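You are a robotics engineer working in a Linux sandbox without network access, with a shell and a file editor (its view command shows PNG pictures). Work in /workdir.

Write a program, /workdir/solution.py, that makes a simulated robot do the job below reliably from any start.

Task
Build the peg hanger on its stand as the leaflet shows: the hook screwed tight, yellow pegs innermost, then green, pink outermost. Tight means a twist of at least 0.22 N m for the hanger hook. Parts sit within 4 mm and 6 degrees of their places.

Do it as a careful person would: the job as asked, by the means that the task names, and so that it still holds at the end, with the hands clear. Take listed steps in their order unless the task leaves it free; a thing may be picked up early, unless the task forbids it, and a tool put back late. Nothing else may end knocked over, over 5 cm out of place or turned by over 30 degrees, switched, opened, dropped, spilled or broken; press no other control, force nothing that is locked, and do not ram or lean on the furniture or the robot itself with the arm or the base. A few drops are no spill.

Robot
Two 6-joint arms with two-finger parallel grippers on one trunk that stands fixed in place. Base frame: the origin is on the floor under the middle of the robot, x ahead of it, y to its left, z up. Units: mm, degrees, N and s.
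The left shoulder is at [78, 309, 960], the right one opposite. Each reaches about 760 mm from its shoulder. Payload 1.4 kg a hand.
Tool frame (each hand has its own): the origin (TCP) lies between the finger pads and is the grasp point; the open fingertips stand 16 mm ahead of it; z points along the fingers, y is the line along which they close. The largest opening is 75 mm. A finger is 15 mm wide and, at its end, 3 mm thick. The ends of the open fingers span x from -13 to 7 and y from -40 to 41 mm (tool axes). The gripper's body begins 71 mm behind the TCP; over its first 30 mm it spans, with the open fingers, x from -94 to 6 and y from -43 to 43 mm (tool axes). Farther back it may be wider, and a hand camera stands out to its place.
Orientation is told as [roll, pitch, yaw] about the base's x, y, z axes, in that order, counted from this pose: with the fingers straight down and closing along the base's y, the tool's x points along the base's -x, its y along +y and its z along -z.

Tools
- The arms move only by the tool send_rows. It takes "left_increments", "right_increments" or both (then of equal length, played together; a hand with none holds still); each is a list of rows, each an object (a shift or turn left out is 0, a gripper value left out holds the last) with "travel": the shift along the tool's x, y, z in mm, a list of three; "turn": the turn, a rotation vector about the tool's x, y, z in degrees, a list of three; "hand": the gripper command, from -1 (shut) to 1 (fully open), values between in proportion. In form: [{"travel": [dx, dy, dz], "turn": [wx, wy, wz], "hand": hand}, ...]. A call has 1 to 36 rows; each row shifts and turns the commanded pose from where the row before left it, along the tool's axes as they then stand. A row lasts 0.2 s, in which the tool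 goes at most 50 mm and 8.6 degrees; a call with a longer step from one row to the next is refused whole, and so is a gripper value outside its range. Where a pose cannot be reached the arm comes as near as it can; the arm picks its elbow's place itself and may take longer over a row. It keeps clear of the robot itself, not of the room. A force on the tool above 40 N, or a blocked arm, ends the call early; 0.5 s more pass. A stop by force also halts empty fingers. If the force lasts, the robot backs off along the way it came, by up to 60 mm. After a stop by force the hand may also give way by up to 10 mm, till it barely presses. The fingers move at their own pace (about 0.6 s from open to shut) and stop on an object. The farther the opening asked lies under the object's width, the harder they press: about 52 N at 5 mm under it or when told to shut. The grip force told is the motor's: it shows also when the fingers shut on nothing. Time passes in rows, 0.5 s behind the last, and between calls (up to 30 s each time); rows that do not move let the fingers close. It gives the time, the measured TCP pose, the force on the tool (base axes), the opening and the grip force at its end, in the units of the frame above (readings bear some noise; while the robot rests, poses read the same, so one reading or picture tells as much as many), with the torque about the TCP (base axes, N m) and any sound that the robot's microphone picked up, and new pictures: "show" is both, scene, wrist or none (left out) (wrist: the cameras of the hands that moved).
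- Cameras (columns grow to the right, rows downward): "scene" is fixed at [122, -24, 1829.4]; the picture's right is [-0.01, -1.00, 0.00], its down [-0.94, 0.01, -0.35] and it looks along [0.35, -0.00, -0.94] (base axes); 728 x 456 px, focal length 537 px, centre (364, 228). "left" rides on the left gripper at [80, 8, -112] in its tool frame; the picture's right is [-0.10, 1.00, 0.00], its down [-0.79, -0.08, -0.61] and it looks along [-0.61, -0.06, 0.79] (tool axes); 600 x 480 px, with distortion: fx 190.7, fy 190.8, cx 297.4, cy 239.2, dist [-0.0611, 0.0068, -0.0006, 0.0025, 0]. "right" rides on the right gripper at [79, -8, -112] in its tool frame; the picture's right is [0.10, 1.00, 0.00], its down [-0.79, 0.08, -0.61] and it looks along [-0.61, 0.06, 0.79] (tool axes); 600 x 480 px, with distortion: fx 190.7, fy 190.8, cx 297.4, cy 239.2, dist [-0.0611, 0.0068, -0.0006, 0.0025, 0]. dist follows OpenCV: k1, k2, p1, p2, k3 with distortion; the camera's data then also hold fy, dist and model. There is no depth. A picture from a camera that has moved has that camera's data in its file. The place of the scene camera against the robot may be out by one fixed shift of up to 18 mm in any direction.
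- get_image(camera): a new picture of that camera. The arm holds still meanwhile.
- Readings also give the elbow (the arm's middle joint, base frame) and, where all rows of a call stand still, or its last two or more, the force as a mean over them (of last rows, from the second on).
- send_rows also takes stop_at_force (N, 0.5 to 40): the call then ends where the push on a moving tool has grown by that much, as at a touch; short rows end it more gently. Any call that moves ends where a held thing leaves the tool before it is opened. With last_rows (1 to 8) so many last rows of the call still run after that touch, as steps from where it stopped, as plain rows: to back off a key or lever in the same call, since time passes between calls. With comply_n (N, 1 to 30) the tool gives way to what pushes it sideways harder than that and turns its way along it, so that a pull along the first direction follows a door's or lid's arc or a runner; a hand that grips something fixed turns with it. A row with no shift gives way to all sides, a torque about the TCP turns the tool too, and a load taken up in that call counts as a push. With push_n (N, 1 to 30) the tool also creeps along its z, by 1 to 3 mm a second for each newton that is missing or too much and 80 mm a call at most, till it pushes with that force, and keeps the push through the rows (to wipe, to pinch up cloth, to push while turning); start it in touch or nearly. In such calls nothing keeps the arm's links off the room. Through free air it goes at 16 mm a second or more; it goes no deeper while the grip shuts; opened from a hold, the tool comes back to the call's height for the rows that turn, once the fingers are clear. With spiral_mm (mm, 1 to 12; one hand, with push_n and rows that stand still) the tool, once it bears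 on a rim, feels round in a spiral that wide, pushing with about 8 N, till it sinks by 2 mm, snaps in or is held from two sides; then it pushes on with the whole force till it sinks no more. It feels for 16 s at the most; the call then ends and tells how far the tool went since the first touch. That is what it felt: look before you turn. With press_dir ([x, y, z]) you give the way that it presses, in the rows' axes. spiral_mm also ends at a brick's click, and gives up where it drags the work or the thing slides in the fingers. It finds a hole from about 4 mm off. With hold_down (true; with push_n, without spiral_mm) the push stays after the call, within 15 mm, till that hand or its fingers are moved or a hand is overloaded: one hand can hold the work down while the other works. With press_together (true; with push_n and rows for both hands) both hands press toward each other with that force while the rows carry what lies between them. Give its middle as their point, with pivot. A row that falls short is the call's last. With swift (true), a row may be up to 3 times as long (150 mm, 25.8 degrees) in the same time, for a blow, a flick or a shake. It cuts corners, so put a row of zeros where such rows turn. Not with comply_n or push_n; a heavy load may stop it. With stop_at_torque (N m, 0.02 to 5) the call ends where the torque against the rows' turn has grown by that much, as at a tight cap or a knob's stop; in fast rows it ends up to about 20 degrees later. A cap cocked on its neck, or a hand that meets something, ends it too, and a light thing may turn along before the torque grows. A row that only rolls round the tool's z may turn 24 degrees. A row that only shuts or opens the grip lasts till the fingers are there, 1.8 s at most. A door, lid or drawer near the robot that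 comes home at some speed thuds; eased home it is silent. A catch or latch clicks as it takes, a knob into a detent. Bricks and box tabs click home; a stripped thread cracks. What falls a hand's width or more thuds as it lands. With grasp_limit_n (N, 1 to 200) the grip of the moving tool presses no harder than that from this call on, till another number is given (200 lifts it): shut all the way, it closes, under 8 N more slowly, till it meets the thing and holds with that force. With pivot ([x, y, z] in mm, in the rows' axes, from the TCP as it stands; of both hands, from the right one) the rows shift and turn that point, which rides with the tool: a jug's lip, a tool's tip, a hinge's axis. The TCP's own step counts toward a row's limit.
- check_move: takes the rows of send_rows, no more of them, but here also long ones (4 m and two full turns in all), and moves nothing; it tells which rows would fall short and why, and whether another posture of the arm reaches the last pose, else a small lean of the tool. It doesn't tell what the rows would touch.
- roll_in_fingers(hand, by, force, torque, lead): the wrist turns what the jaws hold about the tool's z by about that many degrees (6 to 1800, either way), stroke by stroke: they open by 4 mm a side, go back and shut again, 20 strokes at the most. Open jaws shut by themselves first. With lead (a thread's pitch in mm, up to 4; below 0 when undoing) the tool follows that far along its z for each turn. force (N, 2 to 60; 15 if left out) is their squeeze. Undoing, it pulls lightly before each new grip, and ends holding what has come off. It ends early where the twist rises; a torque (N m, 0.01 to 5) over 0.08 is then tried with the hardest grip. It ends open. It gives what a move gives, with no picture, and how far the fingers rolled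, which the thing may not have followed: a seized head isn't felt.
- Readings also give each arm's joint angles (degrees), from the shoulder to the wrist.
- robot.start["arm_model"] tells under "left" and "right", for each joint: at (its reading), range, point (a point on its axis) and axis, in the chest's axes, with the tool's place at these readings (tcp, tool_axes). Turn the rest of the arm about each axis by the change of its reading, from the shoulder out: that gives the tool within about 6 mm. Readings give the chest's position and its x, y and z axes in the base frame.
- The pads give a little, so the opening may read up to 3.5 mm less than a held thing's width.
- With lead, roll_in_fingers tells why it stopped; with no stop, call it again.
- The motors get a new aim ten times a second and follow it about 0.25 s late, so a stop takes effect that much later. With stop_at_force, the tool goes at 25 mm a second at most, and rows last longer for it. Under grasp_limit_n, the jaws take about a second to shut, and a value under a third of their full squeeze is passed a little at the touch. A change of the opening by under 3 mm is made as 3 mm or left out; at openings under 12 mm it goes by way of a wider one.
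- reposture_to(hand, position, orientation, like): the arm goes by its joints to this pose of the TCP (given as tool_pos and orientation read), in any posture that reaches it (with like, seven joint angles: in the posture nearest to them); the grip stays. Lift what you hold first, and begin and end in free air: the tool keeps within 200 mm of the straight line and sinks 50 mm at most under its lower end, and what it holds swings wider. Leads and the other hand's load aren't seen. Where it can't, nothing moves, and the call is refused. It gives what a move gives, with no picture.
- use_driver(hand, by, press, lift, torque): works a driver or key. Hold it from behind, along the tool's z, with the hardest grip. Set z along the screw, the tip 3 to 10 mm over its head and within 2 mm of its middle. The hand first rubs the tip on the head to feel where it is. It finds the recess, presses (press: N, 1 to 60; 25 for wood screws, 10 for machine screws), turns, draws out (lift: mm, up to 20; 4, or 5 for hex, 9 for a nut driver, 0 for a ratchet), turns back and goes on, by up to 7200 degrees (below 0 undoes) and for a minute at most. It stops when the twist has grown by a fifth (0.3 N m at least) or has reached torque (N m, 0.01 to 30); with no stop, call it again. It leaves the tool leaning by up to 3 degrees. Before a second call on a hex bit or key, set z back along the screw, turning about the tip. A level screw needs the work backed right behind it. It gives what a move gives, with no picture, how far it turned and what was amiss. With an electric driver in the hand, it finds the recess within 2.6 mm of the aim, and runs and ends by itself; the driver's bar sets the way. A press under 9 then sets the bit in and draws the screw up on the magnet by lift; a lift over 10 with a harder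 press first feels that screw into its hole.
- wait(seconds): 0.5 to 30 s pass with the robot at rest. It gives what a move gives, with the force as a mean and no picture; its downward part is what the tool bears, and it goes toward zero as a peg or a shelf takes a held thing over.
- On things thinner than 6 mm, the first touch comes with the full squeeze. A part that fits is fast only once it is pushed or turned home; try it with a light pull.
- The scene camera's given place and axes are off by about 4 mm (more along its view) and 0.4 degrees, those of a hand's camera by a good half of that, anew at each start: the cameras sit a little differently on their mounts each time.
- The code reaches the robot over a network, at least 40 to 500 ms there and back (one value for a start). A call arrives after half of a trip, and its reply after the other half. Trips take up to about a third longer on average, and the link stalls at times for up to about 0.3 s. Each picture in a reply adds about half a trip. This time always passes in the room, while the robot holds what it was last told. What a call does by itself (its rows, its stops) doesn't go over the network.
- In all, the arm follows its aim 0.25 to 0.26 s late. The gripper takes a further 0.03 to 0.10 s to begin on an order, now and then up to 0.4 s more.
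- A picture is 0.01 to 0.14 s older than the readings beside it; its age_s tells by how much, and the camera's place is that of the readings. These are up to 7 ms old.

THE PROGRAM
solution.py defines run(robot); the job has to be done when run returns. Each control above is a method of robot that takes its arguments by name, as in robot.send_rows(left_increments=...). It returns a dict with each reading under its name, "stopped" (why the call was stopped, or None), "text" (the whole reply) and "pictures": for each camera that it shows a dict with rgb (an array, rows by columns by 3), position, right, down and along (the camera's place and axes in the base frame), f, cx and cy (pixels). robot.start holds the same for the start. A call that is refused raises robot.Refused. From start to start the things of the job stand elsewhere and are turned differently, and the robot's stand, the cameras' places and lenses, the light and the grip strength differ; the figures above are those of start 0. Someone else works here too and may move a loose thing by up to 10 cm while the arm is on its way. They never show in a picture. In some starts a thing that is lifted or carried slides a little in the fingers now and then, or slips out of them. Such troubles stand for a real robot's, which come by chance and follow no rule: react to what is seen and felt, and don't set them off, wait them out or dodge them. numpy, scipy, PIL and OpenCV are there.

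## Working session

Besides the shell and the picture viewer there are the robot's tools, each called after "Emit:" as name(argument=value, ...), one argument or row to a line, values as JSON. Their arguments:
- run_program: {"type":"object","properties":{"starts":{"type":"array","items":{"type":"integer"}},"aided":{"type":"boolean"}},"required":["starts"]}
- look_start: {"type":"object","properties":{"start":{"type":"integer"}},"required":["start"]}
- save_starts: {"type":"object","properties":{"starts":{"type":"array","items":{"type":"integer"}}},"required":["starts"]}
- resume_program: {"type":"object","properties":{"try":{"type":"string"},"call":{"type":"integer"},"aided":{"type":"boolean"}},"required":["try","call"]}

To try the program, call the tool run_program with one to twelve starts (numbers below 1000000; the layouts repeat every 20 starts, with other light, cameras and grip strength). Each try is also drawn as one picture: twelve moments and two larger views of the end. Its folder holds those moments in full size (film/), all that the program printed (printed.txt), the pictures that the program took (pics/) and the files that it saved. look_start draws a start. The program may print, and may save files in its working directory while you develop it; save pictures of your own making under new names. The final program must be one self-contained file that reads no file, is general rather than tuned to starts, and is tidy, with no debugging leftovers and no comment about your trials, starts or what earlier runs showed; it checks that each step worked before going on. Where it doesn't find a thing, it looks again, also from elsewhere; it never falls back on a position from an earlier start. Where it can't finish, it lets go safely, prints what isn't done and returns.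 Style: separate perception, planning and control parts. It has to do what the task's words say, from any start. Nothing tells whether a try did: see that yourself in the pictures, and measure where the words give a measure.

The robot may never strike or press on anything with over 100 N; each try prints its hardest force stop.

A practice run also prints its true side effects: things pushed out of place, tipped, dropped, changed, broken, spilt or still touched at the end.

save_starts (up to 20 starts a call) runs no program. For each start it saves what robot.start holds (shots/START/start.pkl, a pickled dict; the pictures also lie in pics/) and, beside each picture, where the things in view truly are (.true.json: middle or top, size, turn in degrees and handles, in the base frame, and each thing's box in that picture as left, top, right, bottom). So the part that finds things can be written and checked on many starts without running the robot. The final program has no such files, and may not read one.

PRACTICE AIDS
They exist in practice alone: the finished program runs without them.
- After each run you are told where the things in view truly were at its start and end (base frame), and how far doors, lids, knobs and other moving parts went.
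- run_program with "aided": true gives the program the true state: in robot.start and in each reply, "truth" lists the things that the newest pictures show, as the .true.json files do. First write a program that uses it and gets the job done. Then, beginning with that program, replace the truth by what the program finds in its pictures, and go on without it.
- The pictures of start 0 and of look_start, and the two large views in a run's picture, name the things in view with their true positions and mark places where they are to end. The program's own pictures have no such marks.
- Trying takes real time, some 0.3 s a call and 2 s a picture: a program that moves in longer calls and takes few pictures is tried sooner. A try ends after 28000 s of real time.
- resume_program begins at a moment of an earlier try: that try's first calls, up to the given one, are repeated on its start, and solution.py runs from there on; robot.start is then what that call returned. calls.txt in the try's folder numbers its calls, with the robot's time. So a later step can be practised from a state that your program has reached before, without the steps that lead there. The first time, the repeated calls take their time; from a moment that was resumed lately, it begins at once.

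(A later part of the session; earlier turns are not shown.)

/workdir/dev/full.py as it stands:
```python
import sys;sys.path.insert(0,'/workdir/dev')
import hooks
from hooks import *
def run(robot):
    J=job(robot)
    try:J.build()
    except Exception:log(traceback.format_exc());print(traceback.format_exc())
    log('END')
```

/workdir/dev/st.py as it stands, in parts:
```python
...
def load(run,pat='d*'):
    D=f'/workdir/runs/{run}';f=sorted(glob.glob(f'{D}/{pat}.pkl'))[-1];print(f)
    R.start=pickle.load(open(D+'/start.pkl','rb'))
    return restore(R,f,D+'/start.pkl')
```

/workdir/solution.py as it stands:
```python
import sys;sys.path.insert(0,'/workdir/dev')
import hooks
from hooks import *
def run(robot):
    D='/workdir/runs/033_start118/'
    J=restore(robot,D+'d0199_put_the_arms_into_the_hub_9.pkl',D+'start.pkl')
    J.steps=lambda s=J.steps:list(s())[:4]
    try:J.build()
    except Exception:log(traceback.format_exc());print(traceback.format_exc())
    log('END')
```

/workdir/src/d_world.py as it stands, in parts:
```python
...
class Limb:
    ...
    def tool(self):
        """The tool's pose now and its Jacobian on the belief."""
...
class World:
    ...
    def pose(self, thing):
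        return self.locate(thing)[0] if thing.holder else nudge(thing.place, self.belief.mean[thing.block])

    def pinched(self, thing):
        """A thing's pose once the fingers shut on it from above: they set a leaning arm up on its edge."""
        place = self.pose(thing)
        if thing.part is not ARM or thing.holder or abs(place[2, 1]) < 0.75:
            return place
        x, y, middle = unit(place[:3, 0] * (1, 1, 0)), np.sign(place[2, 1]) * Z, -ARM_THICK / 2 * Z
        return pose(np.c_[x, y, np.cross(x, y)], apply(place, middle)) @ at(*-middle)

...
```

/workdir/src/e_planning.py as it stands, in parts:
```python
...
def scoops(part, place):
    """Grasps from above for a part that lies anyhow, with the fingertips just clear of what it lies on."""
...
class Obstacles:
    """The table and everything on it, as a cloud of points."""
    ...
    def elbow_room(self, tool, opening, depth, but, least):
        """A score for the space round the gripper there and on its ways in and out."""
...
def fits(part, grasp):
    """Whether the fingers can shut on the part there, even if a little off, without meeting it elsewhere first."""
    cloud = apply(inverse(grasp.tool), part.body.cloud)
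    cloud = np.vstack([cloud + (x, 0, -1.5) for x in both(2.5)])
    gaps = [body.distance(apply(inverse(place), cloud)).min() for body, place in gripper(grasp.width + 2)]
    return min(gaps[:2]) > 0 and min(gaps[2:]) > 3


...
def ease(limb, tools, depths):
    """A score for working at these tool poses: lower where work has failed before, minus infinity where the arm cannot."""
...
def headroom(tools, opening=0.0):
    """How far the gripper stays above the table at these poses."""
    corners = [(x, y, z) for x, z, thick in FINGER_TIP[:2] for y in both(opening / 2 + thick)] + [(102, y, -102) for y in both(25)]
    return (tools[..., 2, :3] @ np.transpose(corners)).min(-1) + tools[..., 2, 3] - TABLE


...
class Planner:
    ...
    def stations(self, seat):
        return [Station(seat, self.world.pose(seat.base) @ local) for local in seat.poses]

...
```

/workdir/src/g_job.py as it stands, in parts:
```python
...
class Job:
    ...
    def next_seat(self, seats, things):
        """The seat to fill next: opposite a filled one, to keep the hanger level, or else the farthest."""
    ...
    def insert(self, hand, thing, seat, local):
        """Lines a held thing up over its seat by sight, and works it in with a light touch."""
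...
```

```bash
cd /workdir && cut -c1-220 runs/050_start118/log.txt | head -90; cat runs/050_start118/printed.txt
```

```text
[0] DUMP d0000_put_the_arms_into_the_hub_1 call 0 real 124 cpu 1
[0] FIND ['blue arm']
[517]   miss left [-0.24 -1.77  0.68  0.16 -0.12  0.2 ] [-0.14  0.81 -0.11] [-55.   5.  95.  80.  90.   0.]
   see #1 | arm 0.06/1.0/136 2.9 X9
[517] FOUND blue arm [393.52 -12.59 755.91] [ 0.01 -0.9   0.43] 139.63 
[517] PLAN blue arm right -4.99 9.60 [393.52 -12.59 755.91] [472.35 -62.33 864.08] True [ 0.93 -0.36 -0.  ]
[534]   miss right [ 0.21  1.4   2.28  0.41 -0.17  0.1 ] [-0.2  -0.07  0.04] [ 48.33  44.01  83.49  47.59 114.72  85.14]
   see #2 | stand 0.88/0.4/70 2.3 X4 | arm 0.75/1.0/252 4.6 X2 | arm 0.66/0.6/251 1.8 X13
[534] pick [  6.38  -7.03 -33.15   0.45  -0.21   0.08] [-0.96 -2.57  2.78  0.    0.    0.05]
[538]   miss right [-1.57 -0.74 -1.69 -0.16  0.26  0.05] [-0.1   0.46  0.84] [ 47.14  46.66  86.55  41.31 114.72  83.84]
   see #3 | stand 0.89/0.4/66 1.7 X7 | arm 0.74/1.0/276 0.6 X1 | arm 0.72/0.5/223 0.5 X2
[538] pick [-1.01 -0.85 -6.41 -0.11  0.22  0.12] [-1.08 -2.59  2.89  0.    0.    0.01]
[542]   miss right [ 0.16  1.84  0.66  0.26 -0.08  0.09] [-0.6   0.19  0.22] [ 47.17  47.22  86.79  40.54 114.73  83.89]
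[545]   miss right [ 1.56 -0.46  1.96  0.12 -0.1  -0.06] [-0.51  0.7   0.4 ] [ 47.17  47.22  86.79  40.54 114.73  83.89]
[548]   miss right [ 0.86  1.74  2.66  0.27 -0.21 -0.07] [-0.08  0.54  0.88] [ 47.17  47.22  86.79  40.54 114.73  83.89]
   see #4 | stand 0.86/0.4/63 2.4 X8 | arm 0.75/1.0/274 0.6 X2 | arm 0.80/0.5/221 0.6 X2
[548] pick [ 1.56  1.24  2.84  0.33 -0.29 -0.03] [-1.18 -2.7   2.99  0.    0.   -0.01]
[551]   miss right [-0.02  0.7  -0.32  0.25 -0.11  0.05] [0.13 0.93 1.47] [ 47.16  47.19  86.83  40.53 114.76  83.92]
   see #5 | stand 0.91/0.4/66 1.4 X8 | arm 0.73/1.0/276 0.2 X0 | arm 0.81/0.5/223 0.4 X1
[551] pick [ 0.14  1.03 -0.56  0.24 -0.12  0.2 ] [-1.24 -2.68  3.02 -0.    0.   -0.02]
[554] shut 9.80 9.60
   see #6 | stand 0.87/0.8/116 0.8 X1 | arm 0.81/0.5/146 0.4 X0
[557] grip [-0.09 -0.69 -0.16  0.39  0.33  1.12]
[570]   miss right [ 1.48  1.71  3.5   0.46 -0.45 -0.1 ] [-0.08  0.21  0.52] [ 54.8   52.82 112.21 -79.21 165.28 -93.36]
   see #7 | stand 0.94/0.7/139 2.4 X4 | hub 0.68/0.3/30 0.3 X2 | arm 0.65/0.7/96 0.4 X3 | arm - | arm - | arm 0.79/0.5/145 1.0 X6
[574]   miss right [-0.29  0.02  2.2   1.04 -0.8  -0.06] [0.58 0.97 2.02] [ 54.7   54.36 112.04 -79.92 165.35 -91.74]
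[577]   miss right [-0.79  1.22 -0.3   0.12 -0.14 -0.05] [0.44 0.9  2.62] [ 54.7   54.36 112.04 -79.92 165.35 -91.74]
   see #8 | stand 0.94/0.7/140 0.7 X3 | hub 0.70/0.2/25 0.9 X3 | arm 0.70/0.4/56 0.7 X7 | arm - | arm - | arm 0.74/0.5/144 0.6 X1
[577] hover [ 0.26 -0.74 26.59] [ 0.37 -0.33 -0.22]
   see #9 | stand 0.88/0.7/123 0.8 X2 | hub - | arm - | arm 0.84/0.6/25 0.8 X2 | arm 0.44/0.1/26 1.6 X6 | arm 0.75/0.5/147 0.3 X2
[581] sink 0 [ 1.14 -1.09  9.58] [-1.03  0.26  0.15] [ 0.06 -0.16 -0.07  0.35  0.29 -0.11]
   see #10 | stand 0.88/0.7/122 1.3 X2 | hub 0.66/0.2/11 0.7 X12 | arm - | arm - | arm - | arm 0.75/0.5/150 0.4 X1
[585] sink 0 [ 0.65 -0.77 -1.58] [ 1.74 -0.77 -0.18] [ 0.81  0.74  2.77 -1.32  1.15  0.14]
   see #11 | stand 0.86/0.7/109 2.2 X5 | hub 0.58/0.2/24 0.5 X2 | arm 0.60/0.9/207 4.6 X9 | arm 0.90/0.6/56 0.8 X2 | arm - | arm 0.85/0.4/70 4.4 X13
[592] PLACED blue arm [-1.15 -0.28 -2.68  2.51 -2.8   1.05]
[592] JUDGE blue arm [-2.31  0.96  1.13] 6.07 True
[592] DUMP d0032_check_the_arms_1 call 32 real 170 cpu 14
[605]   miss right [-1.51  0.5   0.32  0.26 -0.05  0.06] [0.16 1.05 2.12] [ 41.39  17.78  95.97  31.15 108.25  23.54]
   see #12 | stand 0.90/0.7/103 0.2 X2 | hub 0.58/0.5/51 1.1 X4 | arm 0.80/0.9/209 1.0 X7 | arm 0.76/0.6/58 1.6 X3 | arm 0.79/0.9/249 1.7 X3 | arm 0.75/0.6/79 0.8 X4
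[610]   miss right [ 1.8   0.42 -0.3   0.12 -0.36 -0.1 ] [-0.05  0.62  1.17] [ 16.23  31.5   75.62  43.93  65.36 -46.38]
   see #13 | stand 0.93/0.7/99 1.7 X1 | hub 0.60/0.5/48 1.4 X4 | arm 0.65/0.8/108 1.3 X2 | arm 0.71/0.8/78 1.2 X1 | arm 0.85/0.9/247 3.2 X21 | arm 0.74/0.9/182 1.8 X4
[619]   miss right [-1.88  1.82  1.22 -0.02 -0.14 -0.1 ] [-0.03 -0.09  0.1 ] [-55.   5.  95.  80.  90.   0.]
[628]   miss left [ 0.69 -2.68  1.29 -0.41 -0.31  0.04] [-0.63  0.44  1.44] [ 38.26  22.3   91.29  37.89 106.31  22.61]
   see #14 | stand 0.92/0.7/102 1.6 X2 | hub 0.63/0.5/50 1.0 X4 | arm 0.92/0.9/249 1.3 X3 | arm 0.80/0.6/80 1.0 X1 | arm 0.92/0.9/208 2.2 X13 | arm 0.77/0.7/64 0.6 X1
[633]   miss left [ 0.07 -1.64  0.37 -0.16 -0.28 -0.28] [-0.46  0.58  1.96] [ 14.87  39.54  63.78  56.01  64.32 -45.84]
   see #15 | stand 0.92/0.7/101 0.9 X1 | hub 0.75/0.5/48 0.2 X0 | arm 0.93/0.9/254 1.9 X6 | arm 0.84/0.9/187 1.4 X3 | arm 0.79/0.8/104 0.4 X1 | arm 0.79/0.8/80 1.1 X2
[633] INSPECT white hub [True, True, True, True]
[633] INSPECT blue arm [True, True, True, True]
[633] JUDGE blue arm [-0.52  0.05  1.2 ] 2.46 True
[633] INSPECT blue arm [True, True, True, True]
[633] JUDGE blue arm [0.38 0.49 0.86] 1.16 True
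[633] INSPECT blue arm [True, True, True, True]
[633] JUDGE blue arm [-0.44  0.11  1.07] 3.78 True
[633] INSPECT blue arm [True, True, True, True]
[633] JUDGE blue arm [ 0.66 -0.06  0.57] 2.65 True
[641]   miss left [ 0.16  0.03  0.58  0.19 -0.25  0.1 ] [-0.18 -0.    0.14] [-55.   5.  95.  80.  90.   0.]
[641] END
```

View /workdir/runs/050_start118/film.png

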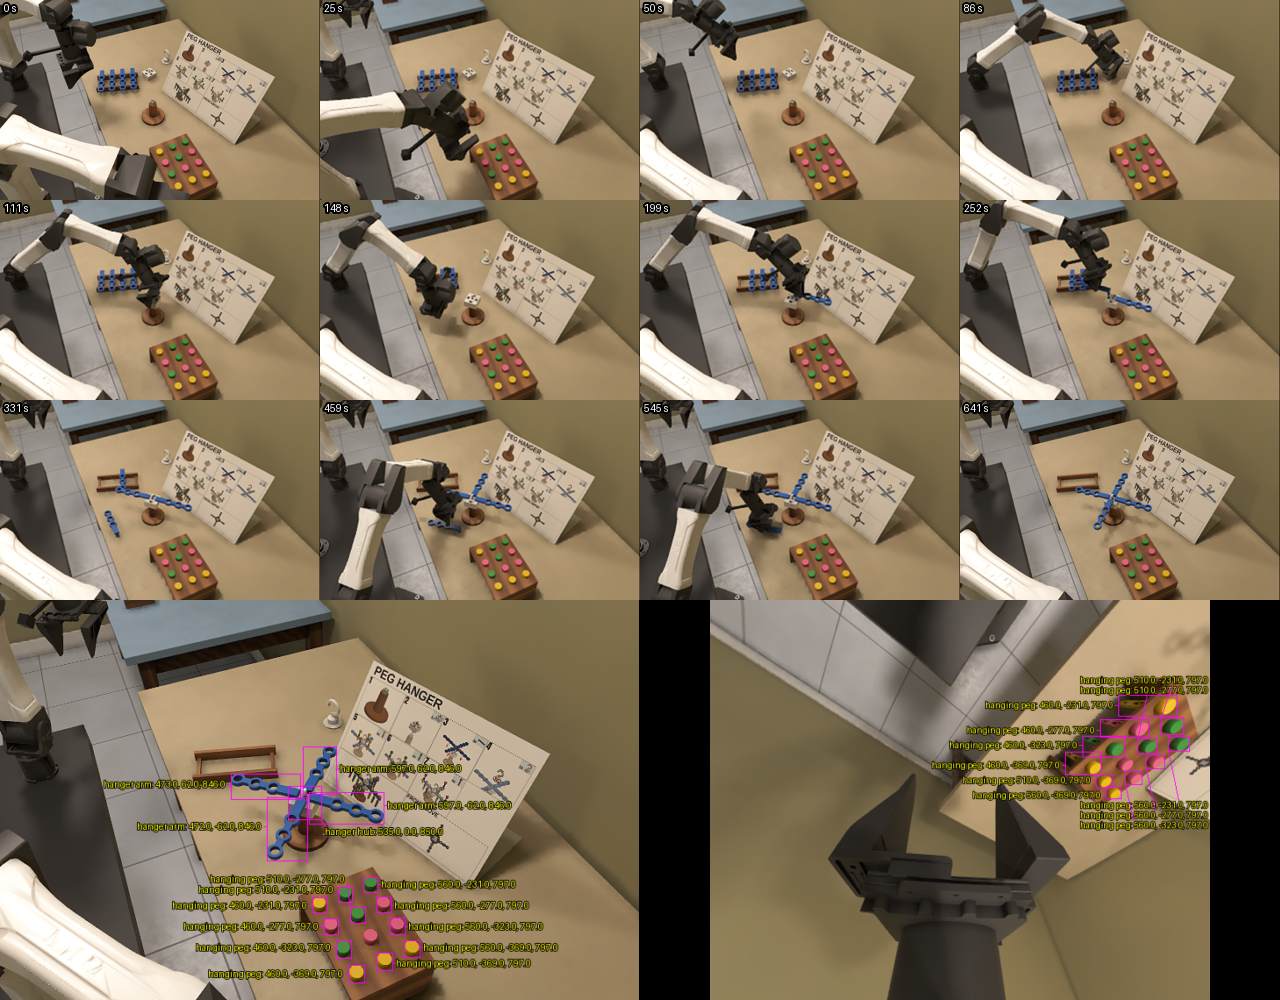

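```bash
cd /workdir && cat dev/st.py && grep -n "class Part" -A40 src/b_parts.py | head -90 && grep -n "ARM = " -B25 -A8 src/b_parts.py
```

```text
"""usage: st.py run [dump glob]  -> J restored"""
import sys,os,glob;sys.path.insert(0,'/workdir/dev')
os.chdir('/tmp')
import hooks
from hooks import *
class R:
    Refused=Exception
def load(run,pat='d*'):
    D=f'/workdir/runs/{run}';f=sorted(glob.glob(f'{D}/{pat}.pkl'))[-1];print(f)
    R.start=pickle.load(open(D+'/start.pkl','rb'))
    return restore(R,f,D+'/start.pkl')
22:class Part:
23-    """A kind of thing: its shape, over how many degrees its heading may differ when it stands right,
24-    how it may rest (the right way first), and the other poses in which it looks much the same."""
25-    name: str
26-    body: Body
27-    headings: float
28-    rests: list = field(default_factory=lambda: [np.eye(4)])
29-    lookalikes: list = ()
30-
31-    def stances(self, rest, step):
32-        """The ways in which it may be turned while it rests so."""
33-        span = self.headings if rest[2, :3] @ self.rests[0][2, :3] > 0.95 else 360
34-        return [at(yaw=yaw) @ rest for yaw in np.arange(-span / 2, span / 2, step)]
35-
36-
37-def lying(body, *downs):
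38-    """The poses in which a body lies on the table with about these of its directions downward."""
39-    planes = ConvexHull(body.corners).equations
40-    centre = body.core.mean(0)
41-    feet = centre - (planes[:, :3] @ centre + planes[:, 3])[:, None] * planes[:, :3]
42-    stable = planes[(feet @ planes[:, :3].T + planes[:, 3]).max(1) < 0.3]
43-    faces = [stable[(stable[:, :3] @ down).argmax()] for down in downs]
44-    return [pose(Rotation.align_vectors(-Z, face[:3])[0].as_matrix(), -face[3] * Z) for face in faces]
45-
46-
47-TENON = Part("tenon", Body([box(both(7.85), both(7.85), (POST_TOP - 0.5, TENON_TOP))], 1.5).sample(), 90)
48-
49-
50-def stand_part():
51-    return Part("stand", Body([Cylinder(49.6, 0, 11.2), Cylinder(16.2, 11, POST_TOP), *TENON.body.solids]).sample(), 90)
52-
53-
54-def hub_part():
55-    sockets = [box((SOCKET - 4.15, SOCKET + 4.15), both(6.25), (4, HUB_TOP + 1), at(yaw=yaw))
56-               for yaw in range(0, 360, 90)]
57-    body = Body([box(both(26), both(26), (0, HUB_TOP), holes=sockets), Cylinder(4.7, HUB_TOP - 1, STUD_TOP)]).sample()
58-    return Part("hub", body, 90, lying(body, -Z, X, X + 1.2 * Z))
59-
60-
61-def arm_part():
62-    flat = (-ARM_THICK, 0)
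97-
98-
99-def leaflet_part():
100-    return Part("leaflet", Body([box((0, 298), both(210.5), (-2, 0))], 5).sample(), 100, [pose(rot(-56.5 * Y), (0, 0, 3))])
101-
102-
103-STAND, HUB, ARM, HOOK, PEG = stand_part(), hub_part(), arm_part(), hook_part(), peg_part()
104-RACK, RAILS, LEAFLET = rack_part(), rails_part(), leaflet_part()
105-
106-FINGER_TIP = ((6, 16, 3), (-7, 16, 3), (-17, 4, 5), (-35, -18, 9), (5.5, -18, 10), (5.5, 0, 7))
107-FINGER_ROOT = ((-35, -18, 9), (5.5, -18, 10), (5.5, -62, 25), (-55, -33, 10), (-55, -62, 25))
108-FINGER_HEEL = ((-55, -33, 10), (-95, -47, 6), (-95, -62, 12), (-55, -62, 25))
109-# The lines that bound a fingertip as its own hand's camera sees it.
110-FINGER_OUTLINE = np.array([[(-8.4, 0.7, 16), (-18.8, 0.7, 4)], [(-18.8, 0.7, 4), (-32.6, 0.7, -18)], [(6, 2.4, 16), (5.5, 5.8, 0)]])
111-
112-
113-def finger(side):
114-    """One finger with its pad in the plane y = 0; each corner is x, z and the thickness there."""
115-    return Body([Solid([(x, side * y, z) for x, z, thick in piece for y in (0, thick)])
116-                 for piece in (FINGER_TIP, FINGER_ROOT, FINGER_HEEL)])
117-
118-
119-FINGERS = {side: finger(side) for side in (-1, 1)}
120-PALM = Body([box((-94, 6), both(43), (-101, -66)), Cylinder(32, -205, -100, at(-44))])
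121-CAMERA_POD = Body([box((74, 102), both(21), (-136, -106)), box((-20, 80), both(12), (-130, -112))])
122:UPPER_ARM = Body([Cylinder(48, -30, 300)])
123-WRIST = Body([Cylinder(48, -45, 85)])
124-TRUNK = Body([box((-100, 150), both(460), (835, 897)), *(Cylinder(60, 890, 1030, at(60, y)) for y in both(305))])
125-
126-
127-def gripper(opening):
128-    """The bodies of a gripper, each with its pose in the tool frame."""
129-    return [(body, at(y=side * opening / 2)) for side, body in FINGERS.items()] + [(PALM, at()), (CAMERA_POD, at())]
130-
```

```bash
cd /workdir && cat > dev/n21.py <<'EOF'
import sys;sys.path.insert(0,'/workdir/dev')
from st import *
import time
J=load('045_start141','d0106*');W=J.world;P=J.planner
free=[a for a in J.arms if not a.seat and a.place is not None]
seat=J.next_seat(J.sockets,J.arms)
th=free[0];print(len(free),W.pose(th).round(2),W.pinched(th).round(2),sep='\n')
O=Obstacles(W);goal=P.stations(seat)[0]
pl=W.pinched(th)
G=list(scoops(ARM,pl));print(len(G))
for g in G:
    t=pl@g.tool;tg=goal.pose@g.tool
    row=[]
    for l in W.limbs.values():
        row+= [float(ease(l,t[None],0)[0]),float(ease(l,tg[None],goal.depth)[0])]
    print(g.width,g.tool[:3,3].round(0),t[:3,2].round(2),np.round(row,1),fits(ARM,g),round(float(headroom(t)),1),round(float(headroom(tg)),1),round(O.elbow_room(t,g.opening,0,th,1.2),1),round(O.elbow_room(tg,g.opening,goal.depth,None,1.2),1))
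EOF
python3 dev/n21.py
```

```text
/workdir/runs/045_start141/d0106_put_the_arms_into_the_hub_6.pkl
1
[[  0.47   0.4   -0.79 414.28]
 [ -0.89   0.2   -0.42 -57.68]
 [ -0.     0.89   0.45 759.04]
 [  0.     0.     0.     1.  ]]
[[  0.47   0.    -0.89 413.83]
 [ -0.89   0.    -0.47 -57.91]
 [  0.     1.     0.   756.89]
 [  0.     0.     0.     1.  ]]
54
9.6 [-52.   5.  -5.] [ 0.35 -0.66 -0.67] [ 0.5 -inf -inf -inf] True 7.0 91.5 0.0 -inf
9.6 [-51.   7.  -5.] [ 0.27 -0.52 -0.81] [ 0.8 -inf -inf -inf] True 7.1 91.3 0.0 -inf
9.6 [-50.   8.  -5.] [ 0.19 -0.36 -0.91] [ 0.8 -inf  0.3 -inf] True 7.7 91.2 0.0 -inf
9.6 [-48.   9.  -5.] [ 0.1  -0.18 -0.98] [ 0.8 -inf  0.5 -inf] True 8.6 91.2 0.0 -inf
9.6 [-46.   9.  -5.] [ 0.  0. -1.] [ 0.7 -inf  0.7 -inf] True 9.9 91.2 0.0 -inf
9.6 [-44.   9.  -5.] [-0.1   0.18 -0.98] [-inf -inf  0.8 -inf] True 8.8 91.3 0.0 -inf
9.6 [-42.   9.  -5.] [-0.19  0.36 -0.91] [-inf -inf  0.8 -inf] True 8.1 91.5 0.0 -inf
9.6 [-41.   8.  -5.] [-0.27  0.52 -0.81] [-inf -inf  0.8 -inf] False 7.7 91.8 0.0 -inf
9.6 [-39.   7.  -5.] [-0.35  0.66 -0.67] [-inf -inf  0.5 -1.2] False 7.8 92.1 -inf -inf
9.6 [-38.   5.  -5.] [-0.35  0.66 -0.67] [-inf -inf  0.4 -1. ] True 7.0 94.6 -inf -inf
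9.6 [-39.   7.  -5.] [-0.27  0.52 -0.81] [-inf -inf  0.8 -inf] True 7.1 94.4 -0.3 -inf
9.6 [-40.   8.  -5.] [-0.19  0.36 -0.91] [-inf -inf  0.8 -inf] True 7.7 94.1 0.0 -inf
9.6 [-42.   9.  -5.] [-0.1   0.18 -0.98] [-inf -inf  0.8 -inf] True 8.6 93.7 0.0 -inf
9.6 [-44.   9.  -5.] [ 0.  0. -1.] [-inf -inf  0.8 -inf] True 9.9 93.3 0.0 -inf
9.6 [-46.   9.  -5.] [ 0.1  -0.18 -0.98] [-inf -inf  0.8 -inf] False 8.8 92.9 0.0 -inf
9.6 [-48.   9.  -5.] [ 0.19 -0.36 -0.91] [-inf -inf  0.4 -inf] False 8.1 92.5 0.0 -inf
9.6 [-49.   8.  -5.] [ 0.27 -0.52 -0.81] [-inf -inf -inf -inf] False 7.7 92.2 0.0 -inf
9.6 [-51.   7.  -5.] [ 0.35 -0.66 -0.67] [-inf -inf -inf -inf] False 7.8 91.9 -inf -inf
9.6 [-7.  5. -5.] [ 0.35 -0.66 -0.67] [ 0.5 -inf -inf -inf] True 7.0 92.0 0.0 -inf
9.6 [-6.  7. -5.] [ 0.27 -0.52 -0.81] [ 0.8 -inf  0.2 -inf] True 7.1 91.8 0.0 -inf
9.6 [-5.  8. -5.] [ 0.19 -0.36 -0.91] [ 0.8 -inf  0.5 -inf] True 7.7 91.7 0.0 -inf
9.6 [-3.  9. -5.] [ 0.1  -0.18 -0.98] [ 0.8 -inf  0.8 -inf] True 8.6 91.6 0.0 -inf
9.6 [-1.  9. -5.] [ 0.  0. -1.] [-inf -inf  0.8 -inf] True 9.9 91.7 0.0 -inf
9.6 [ 1.  9. -5.] [-0.1   0.18 -0.98] [-inf -inf  0.8 -inf] True 8.8 91.8 -0.0 -inf
9.6 [ 3.  9. -5.] [-0.19  0.36 -0.91] [-inf -inf  0.8 -inf] True 8.1 92.0 -inf -inf
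9.6 [ 4.  8. -5.] [-0.27  0.52 -0.81] [-inf -inf  0.8 -inf] True 7.7 92.3 -inf -inf
9.6 [ 6.  7. -5.] [-0.35  0.66 -0.67] [-inf -inf  0.4 -inf] True 7.8 92.6 -inf -inf
9.6 [ 7.  5. -5.] [-0.35  0.66 -0.67] [-inf -inf  0.1 -1.2] True 7.0 95.1 -inf -inf
9.6 [ 6.  7. -5.] [-0.27  0.52 -0.81] [-inf -inf  0.7 -inf] True 7.1 94.8 -inf -inf
9.6 [ 5.  8. -5.] [-0.19  0.36 -0.91] [-inf -inf  0.8 -inf] True 7.7 94.5 -inf -inf
9.6 [ 3.  9. -5.] [-0.1   0.18 -0.98] [-inf -inf  0.8 -inf] True 8.6 94.2 0.0 -inf
9.6 [ 1.  9. -5.] [ 0.  0. -1.] [-inf -inf  0.8 -inf] True 9.9 93.8 0.0 -inf
9.6 [-1.  9. -5.] [ 0.1  -0.18 -0.98] [-inf -inf  0.8 -inf] True 8.8 93.4 0.0 -inf
9.6 [-3.  9. -5.] [ 0.19 -0.36 -0.91] [-inf -inf  0.7 -inf] True 8.1 93.0 0.0 -inf
9.6 [-4.  8. -5.] [ 0.27 -0.52 -0.81] [-inf -inf  0.3 -inf] False 7.7 92.6 0.0 -inf
9.6 [-6.  7. -5.] [ 0.35 -0.66 -0.67] [-inf -inf -inf -inf] False 7.8 92.3 -inf -inf
9.6 [33.  5. -5.] [ 0.35 -0.66 -0.67] [ 0.5 -inf -0.3 -inf] True 7.0 92.4 0.0 -inf
9.6 [34.  7. -5.] [ 0.27 -0.52 -0.81] [ 0.8 -inf  0.4 -inf] True 7.1 92.2 0.0 -inf
9.6 [35.  8. -5.] [ 0.19 -0.36 -0.91] [ 0.8 -inf  0.7 -inf] True 7.7 92.1 0.0 -inf
9.6 [37.  9. -5.] [ 0.1  -0.18 -0.98] [-inf -inf  0.8 -inf] True 8.6 92.1 0.0 -inf
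9.6 [39.  9. -5.] [ 0.  0. -1.] [-inf -inf  0.8 -inf] True 9.9 92.1 -inf -inf
9.6 [41.  9. -5.] [-0.1   0.18 -0.98] [-inf -inf  0.8 -inf] True 8.8 92.2 -inf -inf
9.6 [43.  9. -5.] [-0.19  0.36 -0.91] [-inf -inf  0.8 -inf] True 8.1 92.4 -inf -inf
9.6 [44.  8. -5.] [-0.27  0.52 -0.81] [-inf -inf  0.7 -inf] True 7.7 92.7 -inf -inf
9.6 [46.  7. -5.] [-0.35  0.66 -0.67] [-inf -inf  -0. -inf] True 7.8 93.0 -inf -inf
9.6 [47.  5. -5.] [-0.35  0.66 -0.67] [-inf -inf -0.2 -1.3] True 7.0 95.5 -inf -inf
9.6 [46.  7. -5.] [-0.27  0.52 -0.81] [-inf -inf  0.4 -inf] True 7.1 95.3 -inf -inf
9.6 [45.  8. -5.] [-0.19  0.36 -0.91] [-inf -inf  0.8 -inf] True 7.7 94.9 -inf -inf
9.6 [43.  9. -5.] [-0.1   0.18 -0.98] [-inf -inf  0.8 -inf] True 8.6 94.6 -0.2 -inf
9.6 [41.  9. -5.] [ 0.  0. -1.] [-inf -inf  0.8 -inf] True 9.9 94.2 0.0 -inf
9.6 [39.  9. -5.] [ 0.1  -0.18 -0.98] [-inf -inf  0.8 -inf] True 8.8 93.8 0.0 -inf
9.6 [37.  9. -5.] [ 0.19 -0.36 -0.91] [-inf -inf  0.8 -inf] True 8.1 93.4 0.0 -inf
9.6 [36.  8. -5.] [ 0.27 -0.52 -0.81] [-inf -inf  0.6 -inf] False 7.7 93.1 0.0 -inf
9.6 [34.  7. -5.] [ 0.35 -0.66 -0.67] [-inf -inf -0.1 -inf] False 7.8 92.7 -inf -inf
```

```bash
cd /workdir && cp -r src src_050 && cp dev/full.py solution.py
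```

```text
(no output)
```

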